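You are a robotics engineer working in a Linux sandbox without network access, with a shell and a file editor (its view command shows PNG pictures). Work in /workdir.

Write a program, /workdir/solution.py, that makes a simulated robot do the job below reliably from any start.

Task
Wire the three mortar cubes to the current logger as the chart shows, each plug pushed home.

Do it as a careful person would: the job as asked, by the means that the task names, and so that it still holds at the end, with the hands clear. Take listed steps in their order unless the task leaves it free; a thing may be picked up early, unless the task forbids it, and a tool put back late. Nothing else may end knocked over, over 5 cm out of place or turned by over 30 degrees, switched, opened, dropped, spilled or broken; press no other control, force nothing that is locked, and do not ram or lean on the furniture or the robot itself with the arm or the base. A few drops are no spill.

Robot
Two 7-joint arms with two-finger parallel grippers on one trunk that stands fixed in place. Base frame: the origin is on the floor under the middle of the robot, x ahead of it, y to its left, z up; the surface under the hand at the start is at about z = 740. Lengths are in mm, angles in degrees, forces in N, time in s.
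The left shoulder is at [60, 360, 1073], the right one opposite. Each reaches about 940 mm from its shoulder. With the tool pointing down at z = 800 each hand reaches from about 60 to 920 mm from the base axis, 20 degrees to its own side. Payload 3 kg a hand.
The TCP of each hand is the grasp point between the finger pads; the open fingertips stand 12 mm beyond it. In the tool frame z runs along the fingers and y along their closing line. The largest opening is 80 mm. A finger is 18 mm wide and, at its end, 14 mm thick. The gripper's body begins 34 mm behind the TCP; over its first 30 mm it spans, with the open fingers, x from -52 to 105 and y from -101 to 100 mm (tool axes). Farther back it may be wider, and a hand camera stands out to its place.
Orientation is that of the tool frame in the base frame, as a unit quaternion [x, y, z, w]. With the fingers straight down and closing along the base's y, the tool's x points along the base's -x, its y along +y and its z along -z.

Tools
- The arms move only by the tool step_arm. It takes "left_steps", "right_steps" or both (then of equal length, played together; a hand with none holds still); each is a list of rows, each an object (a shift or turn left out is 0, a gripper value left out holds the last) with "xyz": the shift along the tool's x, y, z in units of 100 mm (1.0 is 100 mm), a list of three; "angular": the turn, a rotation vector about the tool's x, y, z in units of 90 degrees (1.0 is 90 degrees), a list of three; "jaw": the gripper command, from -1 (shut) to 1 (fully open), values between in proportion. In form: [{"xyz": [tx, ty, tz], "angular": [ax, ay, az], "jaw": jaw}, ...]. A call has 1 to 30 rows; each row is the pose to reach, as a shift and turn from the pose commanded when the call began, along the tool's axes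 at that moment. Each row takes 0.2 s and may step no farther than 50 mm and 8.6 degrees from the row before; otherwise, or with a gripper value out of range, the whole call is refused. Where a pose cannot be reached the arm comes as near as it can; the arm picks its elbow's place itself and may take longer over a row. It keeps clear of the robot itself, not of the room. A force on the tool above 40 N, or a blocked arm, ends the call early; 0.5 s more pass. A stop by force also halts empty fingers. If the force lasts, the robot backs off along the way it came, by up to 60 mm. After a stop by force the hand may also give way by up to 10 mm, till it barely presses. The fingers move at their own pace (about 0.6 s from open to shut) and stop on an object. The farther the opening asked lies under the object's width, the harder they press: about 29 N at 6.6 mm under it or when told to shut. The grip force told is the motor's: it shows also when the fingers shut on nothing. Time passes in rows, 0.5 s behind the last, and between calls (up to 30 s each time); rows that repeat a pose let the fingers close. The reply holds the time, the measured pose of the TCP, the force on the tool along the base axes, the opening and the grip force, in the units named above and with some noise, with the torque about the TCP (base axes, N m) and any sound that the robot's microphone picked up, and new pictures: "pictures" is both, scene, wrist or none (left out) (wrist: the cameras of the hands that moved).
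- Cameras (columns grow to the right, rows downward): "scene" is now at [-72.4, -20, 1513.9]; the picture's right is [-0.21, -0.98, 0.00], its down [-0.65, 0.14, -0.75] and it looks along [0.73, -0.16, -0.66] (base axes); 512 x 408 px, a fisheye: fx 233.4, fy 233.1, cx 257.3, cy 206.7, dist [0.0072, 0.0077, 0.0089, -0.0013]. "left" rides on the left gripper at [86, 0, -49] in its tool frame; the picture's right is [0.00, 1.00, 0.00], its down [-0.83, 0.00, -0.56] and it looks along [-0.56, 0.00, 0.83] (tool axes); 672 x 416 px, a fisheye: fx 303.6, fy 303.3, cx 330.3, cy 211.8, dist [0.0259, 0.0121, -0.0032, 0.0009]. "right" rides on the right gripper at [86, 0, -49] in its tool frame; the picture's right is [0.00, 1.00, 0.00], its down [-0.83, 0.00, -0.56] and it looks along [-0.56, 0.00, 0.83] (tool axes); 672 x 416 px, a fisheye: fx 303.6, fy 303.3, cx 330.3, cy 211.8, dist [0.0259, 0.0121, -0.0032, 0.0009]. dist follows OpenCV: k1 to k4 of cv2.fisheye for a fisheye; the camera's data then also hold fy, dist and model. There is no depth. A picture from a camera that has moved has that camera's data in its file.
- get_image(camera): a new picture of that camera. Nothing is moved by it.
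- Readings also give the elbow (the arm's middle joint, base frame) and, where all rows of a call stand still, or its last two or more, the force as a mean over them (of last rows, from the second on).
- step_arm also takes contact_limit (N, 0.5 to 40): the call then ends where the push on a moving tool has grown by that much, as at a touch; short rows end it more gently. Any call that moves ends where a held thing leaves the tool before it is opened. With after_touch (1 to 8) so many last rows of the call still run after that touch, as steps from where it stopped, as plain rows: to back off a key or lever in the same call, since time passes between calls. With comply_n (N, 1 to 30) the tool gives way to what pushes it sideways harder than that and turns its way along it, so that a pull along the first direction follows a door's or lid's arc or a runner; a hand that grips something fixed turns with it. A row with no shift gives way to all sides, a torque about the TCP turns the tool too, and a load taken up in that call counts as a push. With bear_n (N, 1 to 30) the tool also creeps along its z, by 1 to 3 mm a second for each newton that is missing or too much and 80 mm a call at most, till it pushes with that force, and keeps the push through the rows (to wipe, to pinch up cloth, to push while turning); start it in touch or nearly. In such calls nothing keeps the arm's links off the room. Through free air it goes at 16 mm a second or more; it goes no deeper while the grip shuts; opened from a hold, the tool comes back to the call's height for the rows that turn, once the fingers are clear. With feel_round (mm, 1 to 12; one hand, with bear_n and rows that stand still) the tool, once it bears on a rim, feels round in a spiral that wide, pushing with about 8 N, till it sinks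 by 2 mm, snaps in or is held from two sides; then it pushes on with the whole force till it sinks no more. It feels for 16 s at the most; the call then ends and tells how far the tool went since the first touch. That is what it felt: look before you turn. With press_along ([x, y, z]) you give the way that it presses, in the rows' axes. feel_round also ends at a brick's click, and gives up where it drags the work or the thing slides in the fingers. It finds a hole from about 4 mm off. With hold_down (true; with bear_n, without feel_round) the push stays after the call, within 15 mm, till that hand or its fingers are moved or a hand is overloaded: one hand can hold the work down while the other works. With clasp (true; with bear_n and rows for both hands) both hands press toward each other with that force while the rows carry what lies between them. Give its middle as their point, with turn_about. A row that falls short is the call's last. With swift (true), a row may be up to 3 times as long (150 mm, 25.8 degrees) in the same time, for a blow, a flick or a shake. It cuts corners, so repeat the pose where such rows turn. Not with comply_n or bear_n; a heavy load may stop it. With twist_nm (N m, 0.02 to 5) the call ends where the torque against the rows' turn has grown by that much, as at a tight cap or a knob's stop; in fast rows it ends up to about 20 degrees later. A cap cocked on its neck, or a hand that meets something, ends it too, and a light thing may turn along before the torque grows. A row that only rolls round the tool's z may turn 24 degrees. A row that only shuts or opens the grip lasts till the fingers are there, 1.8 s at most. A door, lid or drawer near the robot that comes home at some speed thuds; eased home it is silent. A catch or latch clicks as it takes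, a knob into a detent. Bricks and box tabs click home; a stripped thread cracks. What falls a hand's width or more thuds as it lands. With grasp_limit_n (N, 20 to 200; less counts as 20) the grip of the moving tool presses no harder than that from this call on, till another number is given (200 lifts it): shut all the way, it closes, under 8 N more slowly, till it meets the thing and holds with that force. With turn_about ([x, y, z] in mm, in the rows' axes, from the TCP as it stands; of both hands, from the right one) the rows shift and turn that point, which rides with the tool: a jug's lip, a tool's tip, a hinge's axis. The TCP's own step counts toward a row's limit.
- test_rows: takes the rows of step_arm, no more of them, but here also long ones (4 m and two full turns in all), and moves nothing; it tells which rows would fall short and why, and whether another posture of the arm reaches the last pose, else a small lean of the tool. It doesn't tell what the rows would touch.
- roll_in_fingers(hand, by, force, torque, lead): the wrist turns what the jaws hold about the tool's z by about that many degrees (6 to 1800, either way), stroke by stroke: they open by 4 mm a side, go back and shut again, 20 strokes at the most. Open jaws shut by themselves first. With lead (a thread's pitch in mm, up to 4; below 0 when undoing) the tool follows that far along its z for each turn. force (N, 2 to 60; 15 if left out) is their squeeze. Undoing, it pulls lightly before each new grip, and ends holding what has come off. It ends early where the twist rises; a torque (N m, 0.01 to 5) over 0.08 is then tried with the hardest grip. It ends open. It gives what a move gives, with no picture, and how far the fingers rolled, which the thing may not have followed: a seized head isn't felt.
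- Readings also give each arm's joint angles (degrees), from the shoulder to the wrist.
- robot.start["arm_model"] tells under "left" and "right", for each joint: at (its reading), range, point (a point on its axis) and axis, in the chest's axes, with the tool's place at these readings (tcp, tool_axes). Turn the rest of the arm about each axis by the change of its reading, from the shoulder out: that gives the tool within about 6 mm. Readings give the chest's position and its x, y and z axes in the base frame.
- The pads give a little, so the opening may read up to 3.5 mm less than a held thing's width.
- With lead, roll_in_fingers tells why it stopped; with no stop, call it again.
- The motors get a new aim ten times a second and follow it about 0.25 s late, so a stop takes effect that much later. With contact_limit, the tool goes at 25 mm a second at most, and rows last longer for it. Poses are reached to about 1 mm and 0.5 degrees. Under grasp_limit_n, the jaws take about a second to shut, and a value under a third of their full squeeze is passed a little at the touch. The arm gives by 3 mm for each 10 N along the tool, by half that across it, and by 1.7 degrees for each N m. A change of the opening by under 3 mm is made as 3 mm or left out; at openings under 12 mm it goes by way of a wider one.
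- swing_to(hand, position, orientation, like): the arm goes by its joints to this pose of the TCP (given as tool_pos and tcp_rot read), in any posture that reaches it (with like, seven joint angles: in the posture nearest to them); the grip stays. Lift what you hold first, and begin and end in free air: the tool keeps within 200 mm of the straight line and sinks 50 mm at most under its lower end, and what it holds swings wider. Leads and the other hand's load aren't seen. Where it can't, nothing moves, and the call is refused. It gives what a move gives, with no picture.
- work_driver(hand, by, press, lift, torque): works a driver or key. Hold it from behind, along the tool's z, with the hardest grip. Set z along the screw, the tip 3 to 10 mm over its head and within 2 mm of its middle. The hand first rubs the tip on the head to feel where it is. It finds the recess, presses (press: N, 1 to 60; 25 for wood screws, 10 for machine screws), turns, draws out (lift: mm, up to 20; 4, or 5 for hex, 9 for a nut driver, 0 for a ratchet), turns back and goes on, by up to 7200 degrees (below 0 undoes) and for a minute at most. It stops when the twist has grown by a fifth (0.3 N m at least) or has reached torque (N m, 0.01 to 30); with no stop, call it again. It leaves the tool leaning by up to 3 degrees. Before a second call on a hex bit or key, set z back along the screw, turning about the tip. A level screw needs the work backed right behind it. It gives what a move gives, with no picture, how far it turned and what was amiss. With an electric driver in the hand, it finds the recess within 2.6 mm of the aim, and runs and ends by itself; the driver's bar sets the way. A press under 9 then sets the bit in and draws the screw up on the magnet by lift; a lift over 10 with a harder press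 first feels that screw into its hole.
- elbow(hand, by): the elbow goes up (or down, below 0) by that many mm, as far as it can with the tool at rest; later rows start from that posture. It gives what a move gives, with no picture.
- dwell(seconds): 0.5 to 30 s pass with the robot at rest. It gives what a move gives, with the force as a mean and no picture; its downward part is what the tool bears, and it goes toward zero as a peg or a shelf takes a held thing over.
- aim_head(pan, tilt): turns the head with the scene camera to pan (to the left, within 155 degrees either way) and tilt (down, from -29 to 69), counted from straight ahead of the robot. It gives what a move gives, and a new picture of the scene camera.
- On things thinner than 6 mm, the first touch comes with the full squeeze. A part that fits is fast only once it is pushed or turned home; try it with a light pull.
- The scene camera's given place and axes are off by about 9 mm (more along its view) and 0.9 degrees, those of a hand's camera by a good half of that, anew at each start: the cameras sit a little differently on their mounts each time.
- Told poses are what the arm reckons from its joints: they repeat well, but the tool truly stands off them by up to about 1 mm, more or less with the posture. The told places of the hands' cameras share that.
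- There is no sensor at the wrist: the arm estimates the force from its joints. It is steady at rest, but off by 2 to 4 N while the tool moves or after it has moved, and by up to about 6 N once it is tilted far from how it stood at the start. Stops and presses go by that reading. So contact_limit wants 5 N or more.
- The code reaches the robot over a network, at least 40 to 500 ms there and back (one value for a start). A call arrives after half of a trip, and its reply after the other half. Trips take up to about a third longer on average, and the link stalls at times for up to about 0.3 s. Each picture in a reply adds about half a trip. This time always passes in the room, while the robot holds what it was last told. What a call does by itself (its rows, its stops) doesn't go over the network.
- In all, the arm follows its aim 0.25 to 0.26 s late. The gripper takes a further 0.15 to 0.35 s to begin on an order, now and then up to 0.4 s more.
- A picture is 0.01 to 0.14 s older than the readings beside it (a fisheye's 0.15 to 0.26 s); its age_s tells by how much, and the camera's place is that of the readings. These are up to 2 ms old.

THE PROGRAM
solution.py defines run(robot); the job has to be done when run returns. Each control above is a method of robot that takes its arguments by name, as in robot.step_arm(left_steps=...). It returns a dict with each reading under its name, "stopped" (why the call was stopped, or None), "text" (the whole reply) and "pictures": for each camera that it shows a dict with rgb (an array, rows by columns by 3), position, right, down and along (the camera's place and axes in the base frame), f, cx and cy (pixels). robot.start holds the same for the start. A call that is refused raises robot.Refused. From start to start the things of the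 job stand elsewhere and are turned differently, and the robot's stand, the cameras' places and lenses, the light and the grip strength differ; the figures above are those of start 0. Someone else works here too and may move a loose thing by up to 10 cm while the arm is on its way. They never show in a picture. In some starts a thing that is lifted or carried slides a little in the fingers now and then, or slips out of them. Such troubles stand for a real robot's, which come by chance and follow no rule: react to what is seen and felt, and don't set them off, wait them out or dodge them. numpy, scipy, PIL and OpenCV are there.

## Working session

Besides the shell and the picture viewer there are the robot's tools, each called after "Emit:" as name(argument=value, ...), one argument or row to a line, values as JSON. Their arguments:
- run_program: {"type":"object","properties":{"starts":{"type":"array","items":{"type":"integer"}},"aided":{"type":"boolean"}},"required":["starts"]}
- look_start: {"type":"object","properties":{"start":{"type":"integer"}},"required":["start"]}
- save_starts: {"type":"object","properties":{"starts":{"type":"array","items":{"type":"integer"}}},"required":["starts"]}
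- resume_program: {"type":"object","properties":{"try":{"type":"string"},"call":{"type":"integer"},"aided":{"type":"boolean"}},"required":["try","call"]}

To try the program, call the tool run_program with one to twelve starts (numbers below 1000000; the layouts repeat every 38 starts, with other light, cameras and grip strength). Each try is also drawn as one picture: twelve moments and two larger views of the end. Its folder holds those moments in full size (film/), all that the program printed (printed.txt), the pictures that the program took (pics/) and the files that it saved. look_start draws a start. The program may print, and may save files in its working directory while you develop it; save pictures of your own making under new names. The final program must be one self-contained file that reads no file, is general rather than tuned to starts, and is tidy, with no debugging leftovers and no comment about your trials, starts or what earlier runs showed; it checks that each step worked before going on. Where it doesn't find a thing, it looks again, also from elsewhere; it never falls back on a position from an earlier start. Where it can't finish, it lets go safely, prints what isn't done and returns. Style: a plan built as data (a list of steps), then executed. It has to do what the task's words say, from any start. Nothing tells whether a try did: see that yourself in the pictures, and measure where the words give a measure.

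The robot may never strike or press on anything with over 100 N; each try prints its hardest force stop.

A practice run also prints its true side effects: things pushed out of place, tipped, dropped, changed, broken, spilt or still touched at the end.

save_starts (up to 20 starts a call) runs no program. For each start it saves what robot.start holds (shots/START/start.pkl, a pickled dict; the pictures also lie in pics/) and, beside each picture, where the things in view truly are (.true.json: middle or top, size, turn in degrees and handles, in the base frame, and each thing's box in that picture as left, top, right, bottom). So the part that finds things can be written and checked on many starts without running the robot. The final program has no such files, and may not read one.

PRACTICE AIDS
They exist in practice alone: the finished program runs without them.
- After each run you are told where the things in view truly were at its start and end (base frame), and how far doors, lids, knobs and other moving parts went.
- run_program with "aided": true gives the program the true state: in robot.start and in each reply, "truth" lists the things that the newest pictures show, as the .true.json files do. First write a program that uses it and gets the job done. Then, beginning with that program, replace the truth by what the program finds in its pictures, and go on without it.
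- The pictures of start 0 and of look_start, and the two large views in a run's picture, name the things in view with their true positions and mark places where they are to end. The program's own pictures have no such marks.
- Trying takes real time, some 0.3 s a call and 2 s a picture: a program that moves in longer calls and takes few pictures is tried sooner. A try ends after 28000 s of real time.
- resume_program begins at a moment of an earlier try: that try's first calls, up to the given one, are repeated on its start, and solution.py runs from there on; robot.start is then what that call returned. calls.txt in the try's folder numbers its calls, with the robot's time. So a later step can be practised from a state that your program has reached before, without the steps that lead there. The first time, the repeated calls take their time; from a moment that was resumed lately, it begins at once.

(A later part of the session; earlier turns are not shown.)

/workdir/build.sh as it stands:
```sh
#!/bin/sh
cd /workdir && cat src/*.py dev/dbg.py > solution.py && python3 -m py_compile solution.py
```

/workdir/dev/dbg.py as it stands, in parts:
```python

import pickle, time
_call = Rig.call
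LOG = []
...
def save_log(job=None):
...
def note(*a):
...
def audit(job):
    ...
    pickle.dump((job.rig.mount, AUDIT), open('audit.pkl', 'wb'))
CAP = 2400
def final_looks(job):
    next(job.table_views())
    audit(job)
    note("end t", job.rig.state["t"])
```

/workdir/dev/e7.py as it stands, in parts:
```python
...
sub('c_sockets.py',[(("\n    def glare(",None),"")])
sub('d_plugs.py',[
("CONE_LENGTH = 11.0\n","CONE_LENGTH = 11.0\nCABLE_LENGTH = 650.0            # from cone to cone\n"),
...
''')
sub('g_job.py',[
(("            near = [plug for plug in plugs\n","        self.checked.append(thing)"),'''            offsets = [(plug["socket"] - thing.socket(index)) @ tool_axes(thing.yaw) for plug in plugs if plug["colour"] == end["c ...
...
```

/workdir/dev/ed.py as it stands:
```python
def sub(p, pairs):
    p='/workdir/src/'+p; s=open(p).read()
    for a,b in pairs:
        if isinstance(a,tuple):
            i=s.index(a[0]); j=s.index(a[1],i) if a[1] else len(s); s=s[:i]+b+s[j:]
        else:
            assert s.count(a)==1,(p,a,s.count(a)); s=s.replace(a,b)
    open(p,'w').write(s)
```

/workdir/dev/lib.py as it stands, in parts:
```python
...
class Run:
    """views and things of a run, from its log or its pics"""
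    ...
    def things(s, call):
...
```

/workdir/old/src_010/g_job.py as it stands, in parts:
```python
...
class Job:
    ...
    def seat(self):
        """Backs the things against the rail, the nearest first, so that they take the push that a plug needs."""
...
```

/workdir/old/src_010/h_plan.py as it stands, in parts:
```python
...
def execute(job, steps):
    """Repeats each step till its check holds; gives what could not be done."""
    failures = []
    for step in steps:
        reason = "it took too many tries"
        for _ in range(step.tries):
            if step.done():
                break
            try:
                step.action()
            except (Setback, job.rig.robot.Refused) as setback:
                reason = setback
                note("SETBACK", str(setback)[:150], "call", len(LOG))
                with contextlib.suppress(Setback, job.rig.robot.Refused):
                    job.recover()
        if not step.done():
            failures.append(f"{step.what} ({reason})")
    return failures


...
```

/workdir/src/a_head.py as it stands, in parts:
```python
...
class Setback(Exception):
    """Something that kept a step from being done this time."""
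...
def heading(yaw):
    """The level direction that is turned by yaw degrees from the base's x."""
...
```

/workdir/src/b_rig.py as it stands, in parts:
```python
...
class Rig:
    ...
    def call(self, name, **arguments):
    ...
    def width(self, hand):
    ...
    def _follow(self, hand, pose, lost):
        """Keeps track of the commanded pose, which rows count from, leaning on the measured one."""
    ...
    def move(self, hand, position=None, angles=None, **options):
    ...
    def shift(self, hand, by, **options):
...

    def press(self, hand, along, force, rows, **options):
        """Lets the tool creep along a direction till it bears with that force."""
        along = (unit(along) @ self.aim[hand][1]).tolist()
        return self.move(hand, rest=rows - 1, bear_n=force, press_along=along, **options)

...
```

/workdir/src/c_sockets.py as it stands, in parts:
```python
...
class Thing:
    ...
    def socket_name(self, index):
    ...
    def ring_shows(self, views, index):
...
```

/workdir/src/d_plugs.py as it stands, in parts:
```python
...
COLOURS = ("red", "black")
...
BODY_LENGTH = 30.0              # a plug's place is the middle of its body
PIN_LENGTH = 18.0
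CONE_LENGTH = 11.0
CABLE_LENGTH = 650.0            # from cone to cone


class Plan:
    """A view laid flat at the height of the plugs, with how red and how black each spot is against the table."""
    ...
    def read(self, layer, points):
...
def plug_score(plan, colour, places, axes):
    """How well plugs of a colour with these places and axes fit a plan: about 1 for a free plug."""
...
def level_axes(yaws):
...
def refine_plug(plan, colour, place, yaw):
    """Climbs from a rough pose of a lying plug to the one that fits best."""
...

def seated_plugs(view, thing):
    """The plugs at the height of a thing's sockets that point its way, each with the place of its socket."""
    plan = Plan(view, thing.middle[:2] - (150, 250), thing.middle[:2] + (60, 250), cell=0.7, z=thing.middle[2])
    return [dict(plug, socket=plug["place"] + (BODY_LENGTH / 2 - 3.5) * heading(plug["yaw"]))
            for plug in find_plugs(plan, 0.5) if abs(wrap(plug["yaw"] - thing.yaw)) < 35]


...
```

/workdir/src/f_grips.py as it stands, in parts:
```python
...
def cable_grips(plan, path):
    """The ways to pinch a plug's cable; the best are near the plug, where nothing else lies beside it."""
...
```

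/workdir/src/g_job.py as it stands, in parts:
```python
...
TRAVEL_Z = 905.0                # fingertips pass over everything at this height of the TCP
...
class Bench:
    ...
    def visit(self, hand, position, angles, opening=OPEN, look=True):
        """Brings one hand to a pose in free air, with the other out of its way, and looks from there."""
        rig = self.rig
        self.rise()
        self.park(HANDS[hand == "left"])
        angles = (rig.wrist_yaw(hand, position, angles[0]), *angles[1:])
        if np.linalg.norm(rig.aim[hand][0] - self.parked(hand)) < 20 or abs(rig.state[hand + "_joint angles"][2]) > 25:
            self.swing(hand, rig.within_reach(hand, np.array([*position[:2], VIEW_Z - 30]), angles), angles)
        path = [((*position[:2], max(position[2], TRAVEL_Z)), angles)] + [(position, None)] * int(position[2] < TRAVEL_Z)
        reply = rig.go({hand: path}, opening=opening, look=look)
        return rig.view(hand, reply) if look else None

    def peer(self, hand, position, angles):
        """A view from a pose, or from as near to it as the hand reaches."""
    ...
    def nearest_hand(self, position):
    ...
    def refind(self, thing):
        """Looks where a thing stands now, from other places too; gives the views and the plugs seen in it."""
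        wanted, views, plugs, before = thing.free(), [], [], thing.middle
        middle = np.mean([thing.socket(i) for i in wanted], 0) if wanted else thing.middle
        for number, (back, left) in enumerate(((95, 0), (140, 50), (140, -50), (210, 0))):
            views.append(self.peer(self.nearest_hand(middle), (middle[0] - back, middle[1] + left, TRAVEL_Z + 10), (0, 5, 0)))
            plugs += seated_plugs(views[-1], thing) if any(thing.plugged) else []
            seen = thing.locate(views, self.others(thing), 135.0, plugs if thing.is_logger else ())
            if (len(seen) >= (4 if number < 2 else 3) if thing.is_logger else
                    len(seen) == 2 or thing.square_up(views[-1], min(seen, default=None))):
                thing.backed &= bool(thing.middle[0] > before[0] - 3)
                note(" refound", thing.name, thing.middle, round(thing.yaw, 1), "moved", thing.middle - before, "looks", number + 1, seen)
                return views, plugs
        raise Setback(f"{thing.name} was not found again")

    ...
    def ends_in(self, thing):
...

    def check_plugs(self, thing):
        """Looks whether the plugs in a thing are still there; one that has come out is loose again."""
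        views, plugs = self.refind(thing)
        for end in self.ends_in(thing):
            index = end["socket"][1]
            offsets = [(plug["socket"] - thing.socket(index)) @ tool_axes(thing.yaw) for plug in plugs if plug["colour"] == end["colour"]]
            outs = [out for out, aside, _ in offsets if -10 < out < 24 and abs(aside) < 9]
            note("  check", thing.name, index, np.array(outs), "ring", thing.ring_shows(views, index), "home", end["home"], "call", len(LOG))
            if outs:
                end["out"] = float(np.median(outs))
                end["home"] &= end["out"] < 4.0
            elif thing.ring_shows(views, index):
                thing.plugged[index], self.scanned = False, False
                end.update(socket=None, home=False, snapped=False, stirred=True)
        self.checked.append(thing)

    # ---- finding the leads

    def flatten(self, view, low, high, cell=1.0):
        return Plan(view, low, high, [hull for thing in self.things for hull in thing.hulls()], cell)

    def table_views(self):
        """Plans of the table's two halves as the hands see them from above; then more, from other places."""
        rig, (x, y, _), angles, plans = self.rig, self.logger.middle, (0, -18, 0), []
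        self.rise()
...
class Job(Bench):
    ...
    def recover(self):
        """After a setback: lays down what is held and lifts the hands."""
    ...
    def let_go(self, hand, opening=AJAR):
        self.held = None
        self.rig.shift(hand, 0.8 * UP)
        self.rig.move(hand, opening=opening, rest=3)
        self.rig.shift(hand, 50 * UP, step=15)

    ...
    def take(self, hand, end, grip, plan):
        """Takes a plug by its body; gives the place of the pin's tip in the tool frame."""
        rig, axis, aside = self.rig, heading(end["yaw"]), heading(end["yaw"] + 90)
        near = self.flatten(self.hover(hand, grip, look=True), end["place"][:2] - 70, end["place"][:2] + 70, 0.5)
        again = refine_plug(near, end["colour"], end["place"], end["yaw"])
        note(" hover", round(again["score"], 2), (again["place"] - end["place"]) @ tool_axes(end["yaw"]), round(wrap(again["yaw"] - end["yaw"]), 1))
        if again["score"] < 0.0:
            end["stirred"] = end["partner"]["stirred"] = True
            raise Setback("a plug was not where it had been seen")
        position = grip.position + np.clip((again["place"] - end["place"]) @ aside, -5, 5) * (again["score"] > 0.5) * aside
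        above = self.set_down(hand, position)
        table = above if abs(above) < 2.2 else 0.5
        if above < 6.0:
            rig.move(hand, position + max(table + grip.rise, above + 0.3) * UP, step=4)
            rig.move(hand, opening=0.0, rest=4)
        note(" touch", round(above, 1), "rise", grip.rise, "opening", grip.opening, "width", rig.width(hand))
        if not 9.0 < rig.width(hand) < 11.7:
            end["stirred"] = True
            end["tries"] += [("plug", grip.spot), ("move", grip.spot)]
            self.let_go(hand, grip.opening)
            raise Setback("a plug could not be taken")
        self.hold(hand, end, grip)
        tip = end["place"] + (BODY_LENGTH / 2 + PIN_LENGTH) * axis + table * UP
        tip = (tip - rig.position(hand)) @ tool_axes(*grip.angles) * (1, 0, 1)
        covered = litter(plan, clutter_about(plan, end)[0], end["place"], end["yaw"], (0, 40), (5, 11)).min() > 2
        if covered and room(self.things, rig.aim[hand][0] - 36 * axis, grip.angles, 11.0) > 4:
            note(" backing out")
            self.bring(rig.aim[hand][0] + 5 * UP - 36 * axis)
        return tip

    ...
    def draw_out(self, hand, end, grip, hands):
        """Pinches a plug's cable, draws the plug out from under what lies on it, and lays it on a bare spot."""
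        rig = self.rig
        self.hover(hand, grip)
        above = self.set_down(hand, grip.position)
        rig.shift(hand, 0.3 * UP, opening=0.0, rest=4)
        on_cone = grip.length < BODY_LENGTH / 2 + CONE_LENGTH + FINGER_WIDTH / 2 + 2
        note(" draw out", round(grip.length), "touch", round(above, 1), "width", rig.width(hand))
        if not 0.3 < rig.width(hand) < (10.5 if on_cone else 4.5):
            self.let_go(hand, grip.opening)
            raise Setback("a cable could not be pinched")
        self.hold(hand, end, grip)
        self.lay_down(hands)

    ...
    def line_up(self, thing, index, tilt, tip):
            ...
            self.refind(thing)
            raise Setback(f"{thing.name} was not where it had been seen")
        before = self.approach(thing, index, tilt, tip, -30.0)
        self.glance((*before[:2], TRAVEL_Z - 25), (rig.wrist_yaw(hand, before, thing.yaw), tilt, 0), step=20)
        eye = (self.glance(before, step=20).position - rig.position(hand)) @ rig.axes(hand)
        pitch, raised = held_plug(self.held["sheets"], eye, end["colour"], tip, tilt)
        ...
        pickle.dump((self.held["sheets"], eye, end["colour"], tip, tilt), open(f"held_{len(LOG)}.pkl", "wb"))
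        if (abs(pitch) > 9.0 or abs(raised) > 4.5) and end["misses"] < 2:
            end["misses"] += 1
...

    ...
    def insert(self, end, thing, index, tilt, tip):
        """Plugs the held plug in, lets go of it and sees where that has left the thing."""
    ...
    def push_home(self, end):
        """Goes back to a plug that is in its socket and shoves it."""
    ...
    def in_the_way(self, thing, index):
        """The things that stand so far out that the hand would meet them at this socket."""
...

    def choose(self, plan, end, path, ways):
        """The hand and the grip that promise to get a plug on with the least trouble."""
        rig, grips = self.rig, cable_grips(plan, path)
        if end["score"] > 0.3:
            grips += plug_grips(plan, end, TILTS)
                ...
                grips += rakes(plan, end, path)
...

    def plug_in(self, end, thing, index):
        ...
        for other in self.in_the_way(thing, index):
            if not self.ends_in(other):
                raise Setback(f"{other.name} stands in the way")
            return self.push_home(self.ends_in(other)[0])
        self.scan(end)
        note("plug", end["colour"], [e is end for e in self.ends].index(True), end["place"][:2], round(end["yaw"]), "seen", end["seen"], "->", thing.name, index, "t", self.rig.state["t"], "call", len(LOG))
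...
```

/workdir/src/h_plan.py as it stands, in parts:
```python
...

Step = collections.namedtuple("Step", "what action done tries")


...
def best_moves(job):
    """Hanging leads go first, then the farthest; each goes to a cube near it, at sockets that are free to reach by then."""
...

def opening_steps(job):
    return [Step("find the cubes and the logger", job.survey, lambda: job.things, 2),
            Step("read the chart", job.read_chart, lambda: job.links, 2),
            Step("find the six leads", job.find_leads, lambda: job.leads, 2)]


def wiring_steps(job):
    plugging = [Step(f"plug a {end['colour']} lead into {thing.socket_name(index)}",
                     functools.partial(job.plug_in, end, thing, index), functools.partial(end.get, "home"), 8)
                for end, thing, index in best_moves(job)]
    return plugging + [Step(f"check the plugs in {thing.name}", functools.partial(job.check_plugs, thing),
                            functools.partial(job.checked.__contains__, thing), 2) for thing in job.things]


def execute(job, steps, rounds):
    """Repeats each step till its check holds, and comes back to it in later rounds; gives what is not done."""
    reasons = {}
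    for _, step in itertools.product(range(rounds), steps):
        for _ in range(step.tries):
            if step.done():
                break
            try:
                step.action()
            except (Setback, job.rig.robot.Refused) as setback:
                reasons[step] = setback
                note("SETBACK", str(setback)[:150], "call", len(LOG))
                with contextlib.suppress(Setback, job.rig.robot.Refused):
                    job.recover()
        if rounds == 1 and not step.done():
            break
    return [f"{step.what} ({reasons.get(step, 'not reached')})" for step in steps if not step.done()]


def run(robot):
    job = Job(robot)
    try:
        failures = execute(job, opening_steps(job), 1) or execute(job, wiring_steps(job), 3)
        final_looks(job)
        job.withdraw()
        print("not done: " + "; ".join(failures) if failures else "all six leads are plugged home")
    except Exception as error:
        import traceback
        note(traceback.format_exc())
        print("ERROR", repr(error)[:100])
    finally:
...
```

View /workdir/dev/m0.png

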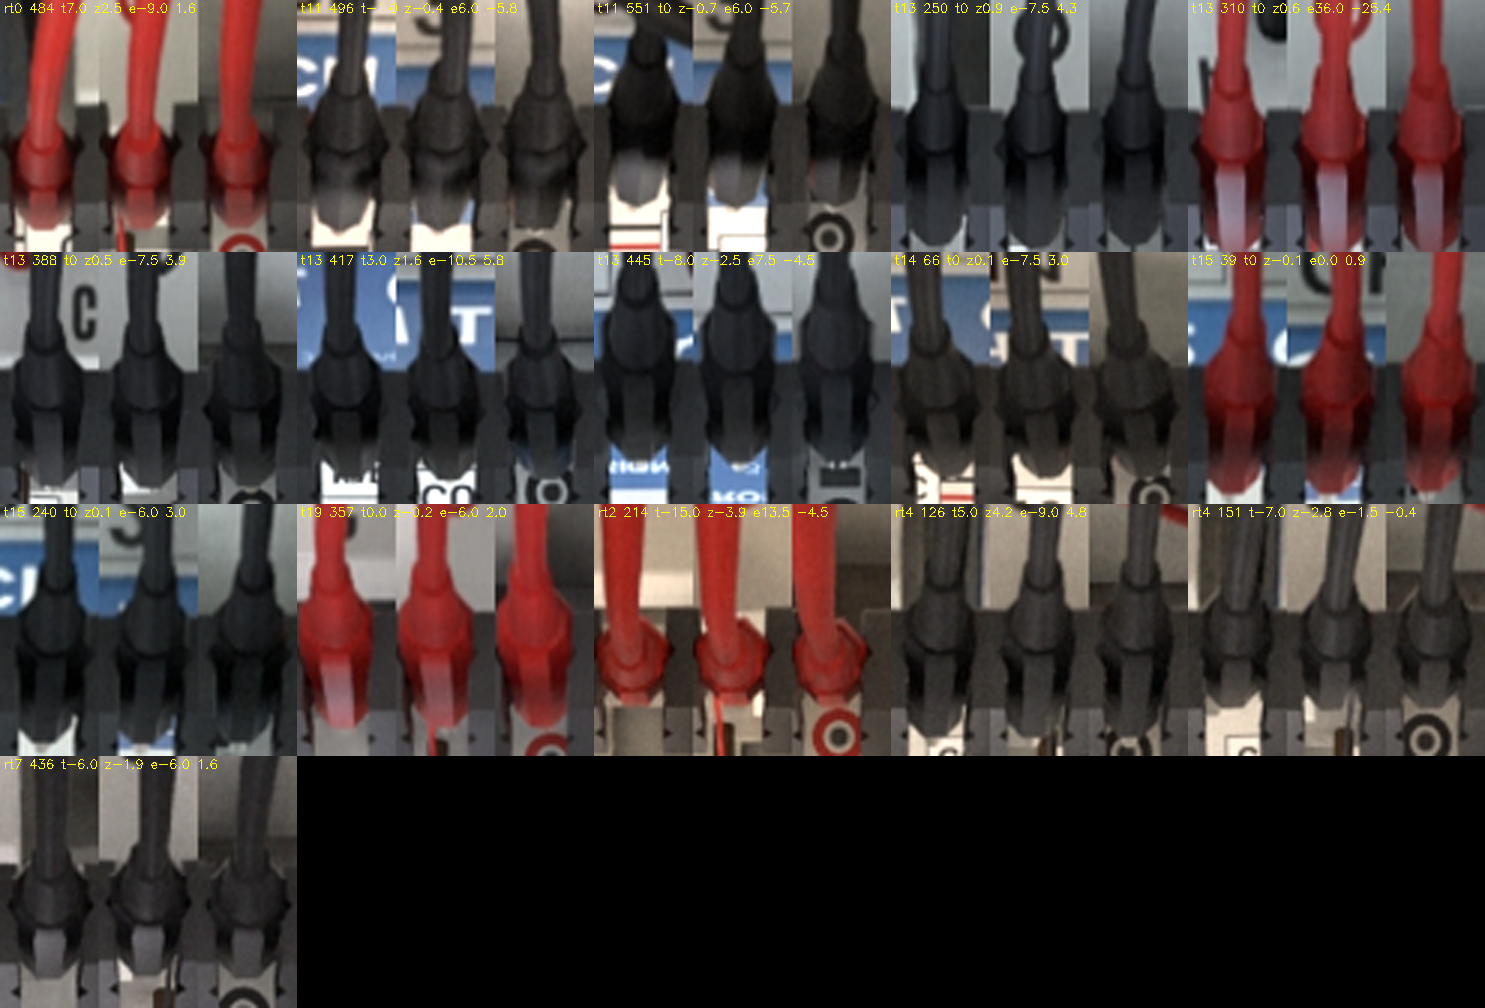

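```bash
cd /workdir/dev; cat > e8.py <<'E'
from ed import sub
sub('b_rig.py',[('''    def press(self''','''    def jaws(self, hand, opening):
        """Opens or shuts in small steps, since fingers at their full pace strike hard on what they wedge."""
        low, high = sorted((self.width(hand), opening))
        stages = sorted((width for width in range(5, 36, 3) if low + 3 <= width <= high - 3), reverse=opening == low)
        rows = [{"jaw": width / 40.0 - 1.0} for width in stages + [opening] for _ in range(2)]
        reply = self.call("step_arm", pictures="none", **{hand + "_steps": rows})
        self._follow(hand, self.aim[hand], lost=reply["stopped"])
        if reply["stopped"]:
            raise Setback(reply["stopped"])

    def press(self''')])
sub('d_plugs.py',[('''def seated_plugs(view, thing):''','''def plug_at(view, thing, index):
    """How well a plug in a socket fits a view, and how far it stands out of its seat."""
    socket, colour = thing.socket(index), COLOURS[index % 2]
    plan = Plan(view, socket[:2] - (110, 80), socket[:2] + (40, 80), cell=0.7, z=socket[2])
    poses = [(socket - (SEATED + out) * heading(yaw) + aside * heading(yaw + 90), yaw)
             for out, aside, yaw in itertools.product(range(-4, 22, 2), range(-4, 5), thing.yaw + np.arange(-10, 11, 5))]
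    places, yaws = (np.array(column) for column in zip(*poses))
    plug = refine_plug(plan, colour, *poses[np.argmax(plug_score(plan, colour, places, level_axes(yaws)))])
    return plug["score"], (socket - plug["place"]) @ heading(thing.yaw) - SEATED


def seated_plugs(view, thing):'''),
('plug["place"] + (BODY_LENGTH / 2 - 3.5) * heading','plug["place"] + SEATED * heading'),
('CONE_LENGTH = 11.0\n','CONE_LENGTH = 11.0\nSEATED = 11.5                   # how far the place of a plug that is home shows before its socket\'s ring\n')])
sub('g_job.py',[
('gives the views and the plugs seen in it."""','gives the views."""'),
('                return views, plugs\n','                return views\n'),
(('    def check_plugs','    # ---- finding the leads'),'''    def check_plugs(self, thing):
        """Looks whether the plugs in a thing are still home; one that has come out is loose again."""
        views = self.refind(thing)
        for end in self.ends_in(thing):
            index = end["socket"][1]
            fits, (x, y, _) = [plug_at(view, thing, index) for view in views], thing.socket(index)
            for back, left in ((-10, 0), (20, 60), (20, -60)):
                if max(fits)[0] < 0.45:
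                    views.append(self.peer(self.nearest_hand(thing.middle), (x - back, y + left, TRAVEL_Z + 20), (0, -10, 0)))
                    fits.append(plug_at(views[-1], thing, index))
            score, out = max(fits)
            note("  check", thing.name, index, np.array([out]), round(score, 2), len(fits), "home", end["home"], "call", len(LOG))
            if score > 0.25:
                end.update(out=out, home=end["home"] and out < 4.0)
            elif thing.ring_shows(views, index):
                thing.plugged[index], self.scanned = False, False
                end.update(socket=None, home=False, snapped=False, stirred=True)
        self.checked.append(thing)

'''),
('''        self.rig.move(hand, opening=opening, rest=3)
        self.rig.shift(hand, 50 * UP, step=15)''','''        self.rig.jaws(hand, opening)
        self.rig.shift(hand, 50 * UP, step=15)'''),
('''above + 0.3) * UP, step=4)
            rig.move(hand, opening=0.0, rest=4)''','''above + 0.3) * UP, step=4)
            rig.jaws(hand, 0.0)'''),
('''        rig.shift(hand, 0.3 * UP, opening=0.0, rest=4)
''','''        rig.shift(hand, 0.3 * UP)
        rig.jaws(hand, 0.0)
'''),
('(abs(pitch) > 9.0 or abs(raised) > 4.5)','(abs(pitch) > 12.0 or abs(raised) > 6.5)'),
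('''        rig, grips = self.rig, cable_grips(plan, path)
''','''        rig = self.rig
        seated = [other["socket"][0].socket(other["socket"][1]) for other in self.ends
                  if other["socket"] and other["colour"] == end["colour"]]
        grips = [grip for grip in cable_grips(plan, path) if all(np.linalg.norm(grip.spot - place) > 135 for place in seated)]
'''),
('''            if not self.ends_in(other):
                raise Setback(f"{other.name} stands in the way")
            return self.push_home(self.ends_in(other)[0])
''','''            if self.ends_in(other):
                return self.push_home(self.ends_in(other)[0])
'''),
('''    def choose(self''','''    def reachable(self, thing, index):
        """Whether all that is in the way of a socket can be pushed back by a plug in it."""
        return all(map(self.ends_in, self.in_the_way(thing, index)))

    def choose(self'''),
])
sub('h_plan.py',[
('''Step = collections.namedtuple("Step", "what action done tries")
''','''Step = collections.namedtuple("Step", "what action done tries ready", defaults=[lambda: True])
PATIENCE = 8                    # tries of a step before the others get their turn
TIME_LIMIT = 5000.0
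'''),
(('def opening_steps','def run(robot)'),'''def opening_steps(job):
    return [Step("find the cubes and the logger", job.survey, lambda: job.things, 3),
            Step("read the chart", job.read_chart, lambda: job.links, 3),
            Step("find the six leads", job.find_leads, lambda: job.leads, 3)]


def wiring_steps(job):
    plugging = [Step(f"plug a {end['colour']} lead into {thing.socket_name(index)}",
                     functools.partial(job.plug_in, end, thing, index), functools.partial(end.get, "home"), 24,
                     functools.partial(job.reachable, thing, index))
                for end, thing, index in best_moves(job)]
    checking = [Step(f"check the plugs in {thing.name}", functools.partial(job.check_plugs, thing),
                     functools.partial(job.checked.__contains__, thing), 6, lambda: all(end["home"] for end in job.ends))
                for thing in job.things]
    return plugging + checking


def execute(job, steps):
    """Repeats the first step that is ready till its check holds, and so on; gives what is not done."""
    tries, reasons, troubles = collections.Counter(), {}, (Setback, job.rig.robot.Refused, ValueError, cv2.error)
    while job.rig.state["t"] < TIME_LIMIT:
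        due = [step for step in steps if not step.done() and tries[step] < step.tries]
        if not due:
            break
        step = min(due, key=lambda step: (not step.ready(), tries[step] // PATIENCE))
        tries[step] += 1
        try:
            step.action()
        except troubles as trouble:
            reasons[step] = trouble
            note("SETBACK", str(trouble)[:150] if isinstance(trouble, Setback) else "BUG " + traceback.format_exc(), "call", len(LOG))
            with contextlib.suppress(*troubles):
                job.recover()
    return [f"{step.what} ({reasons.get(step, 'no success')})" for step in steps if not step.done()]


'''),
('''        failures = execute(job, opening_steps(job), 1) or execute(job, wiring_steps(job), 3)
''','''        failures = []
        for step in opening_steps(job):
            failures = failures or execute(job, [step])
        failures = failures or execute(job, wiring_steps(job))
'''),
('        import traceback\n',''),
])
E
python3 e8.py; sed -i 's/^import pickle, time/import pickle, time, traceback/; s/^CAP = 2400/CAP = 2600/' dbg.py; cd ..; ./build.sh; grep -n "refind(" src/*.py; python3 -m pyflakes solution.py 2>&1 | head; cd dev; cat > t45.py <<'E'
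from lib import *
import re
for s in (0,2,7,11,13,14,15,19):
    run=f'017_start{s}'; R=Run(run); T=R.things(10**6)
    calls=sorted({int(l.split()[-1]) for l in open(f'../runs/{run}/notes.txt') if l.startswith('  check')})[-4:]
    o=''
    for th,c in zip(T,calls):
        while 'pictures' not in R.L[c-1][2] or not R.L[c-1][2]['pictures']: c-=1
        v=R.views(c)[0]
        o+=' |'+' '.join('%.2f/%.1f'%plug_at(v,th,i) for i in range(len(th.offsets)))
    print(s,o)
E
python3 t45.py
```

```text
src/g_job.py:117:    def refind(self, thing):
src/g_job.py:158:        views = self.refind(thing)
src/g_job.py:238:                self.refind(thing)
src/g_job.py:493:            self.refind(thing)
src/g_job.py:584:                self.refind(thing)
src/g_job.py:607:        self.refind(thing)
python3.13: No module named pyflakes
0  |0.79/0.3 0.84/0.3 0.82/-0.6 0.85/-0.6 0.79/-0.3 0.87/0.3 |0.78/0.3 0.70/0.3 |0.76/0.0 0.68/0.1 |0.80/0.6 0.68/-0.3
2  |0.85/0.3 0.82/0.6 0.83/-0.6 0.90/-0.6 0.81/-0.3 0.83/0.6 |0.73/0.6 0.77/-0.3 |0.68/-0.6 0.58/-0.2 |0.72/0.3 0.64/-1.1
7  |0.83/0.3 0.85/0.3 0.85/-0.6 0.89/-0.0 0.84/-0.3 0.90/-0.3 |0.75/-0.0 0.82/-0.0 |0.76/0.6 0.69/1.5 |0.78/0.3 0.70/-0.0
11  |0.84/0.3 0.85/0.3 0.81/-0.3 0.85/-0.9 0.74/0.0 0.76/0.6 |0.80/1.1 0.75/1.6 |0.76/0.6 0.70/0.9 |0.78/2.3 0.74/2.3
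13  |0.80/-0.0 0.86/0.3 0.76/-0.3 0.86/-0.3 0.74/-0.0 0.89/0.0 |0.82/0.6 0.76/0.9 |0.81/1.4 0.76/1.7 |0.81/1.4 0.72/0.6
14  |0.82/0.4 0.84/0.6 0.79/-0.3 0.87/-0.6 0.78/-0.3 0.88/0.9 |0.79/0.6 0.73/1.4 |0.74/1.7 0.67/1.7 |0.73/1.4 0.67/0.9
15  |0.80/-0.0 0.82/0.3 0.74/-0.3 0.79/-0.6 0.72/0.3 0.90/-0.0 |0.76/1.7 0.74/1.4 |0.77/1.1 0.65/1.2 |0.79/0.9 0.61/0.6
19  |0.82/0.3 0.88/0.0 0.81/-0.6 0.87/-0.6 0.80/0.3 0.90/0.3 |0.80/-0.3 0.74/0.3 |0.80/0.3 0.72/-0.0 |0.77/0.3 0.70/-0.0
```

```bash
cd /workdir/dev; cat > e9.py <<'E'
import re
p='/workdir/src/h_plan.py'; s=open(p).read()
s=s[:s.index('def run(robot)')]+'''def run(robot):
    job, failures = Job(robot), []
    for step in opening_steps(job):
        failures = failures or execute(job, [step])
    failures = failures or execute(job, wiring_steps(job))
    try:
        job.withdraw()
    except (Setback, robot.Refused) as trouble:
        failures.append(f"take the hands back ({trouble})")
    print("not done: " + "; ".join(failures) if failures else "all six leads are plugged home")
'''
open(p,'w').write(s)
p='/workdir/dev/dbg.py'; s=open(p).read()
s=s[:s.index('def final_looks')]+'''_withdraw, _run = Job.withdraw, run
def withdraw(job):
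    if job.leads:
        next(job.table_views())
        audit(job)
    note("end t", job.rig.state["t"])
    _withdraw(job)
Job.withdraw = withdraw
def run(robot):
    try:
        _run(robot)
    except Exception as error:
        note(traceback.format_exc())
        print("ERROR", repr(error)[:100])
    finally:
        save_log()
'''
open(p,'w').write(s)
E
python3 e9.py; cd ..; ./build.sh; cd /tmp && python3 -c "
import sys; sys.path.insert(0,'/workdir'); import solution; print('ok')"; cd /workdir; sed -n 1,60p src/h_plan.py | grep -n "Step\b" ; rm -rf old/src_023; cp -r src old/src_023
```

```text
ok
5:Step = collections.namedtuple("Step", "what action done tries ready", defaults=[lambda: True])
42:    return [Step("find the cubes and the logger", job.survey, lambda: job.things, 3),
43:            Step("read the chart", job.read_chart, lambda: job.links, 3),
44:            Step("find the six leads", job.find_leads, lambda: job.leads, 3)]
48:    plugging = [Step(f"plug a {end['colour']} lead into {thing.socket_name(index)}",
52:    checking = [Step(f"check the plugs in {thing.name}", functools.partial(job.check_plugs, thing),
```

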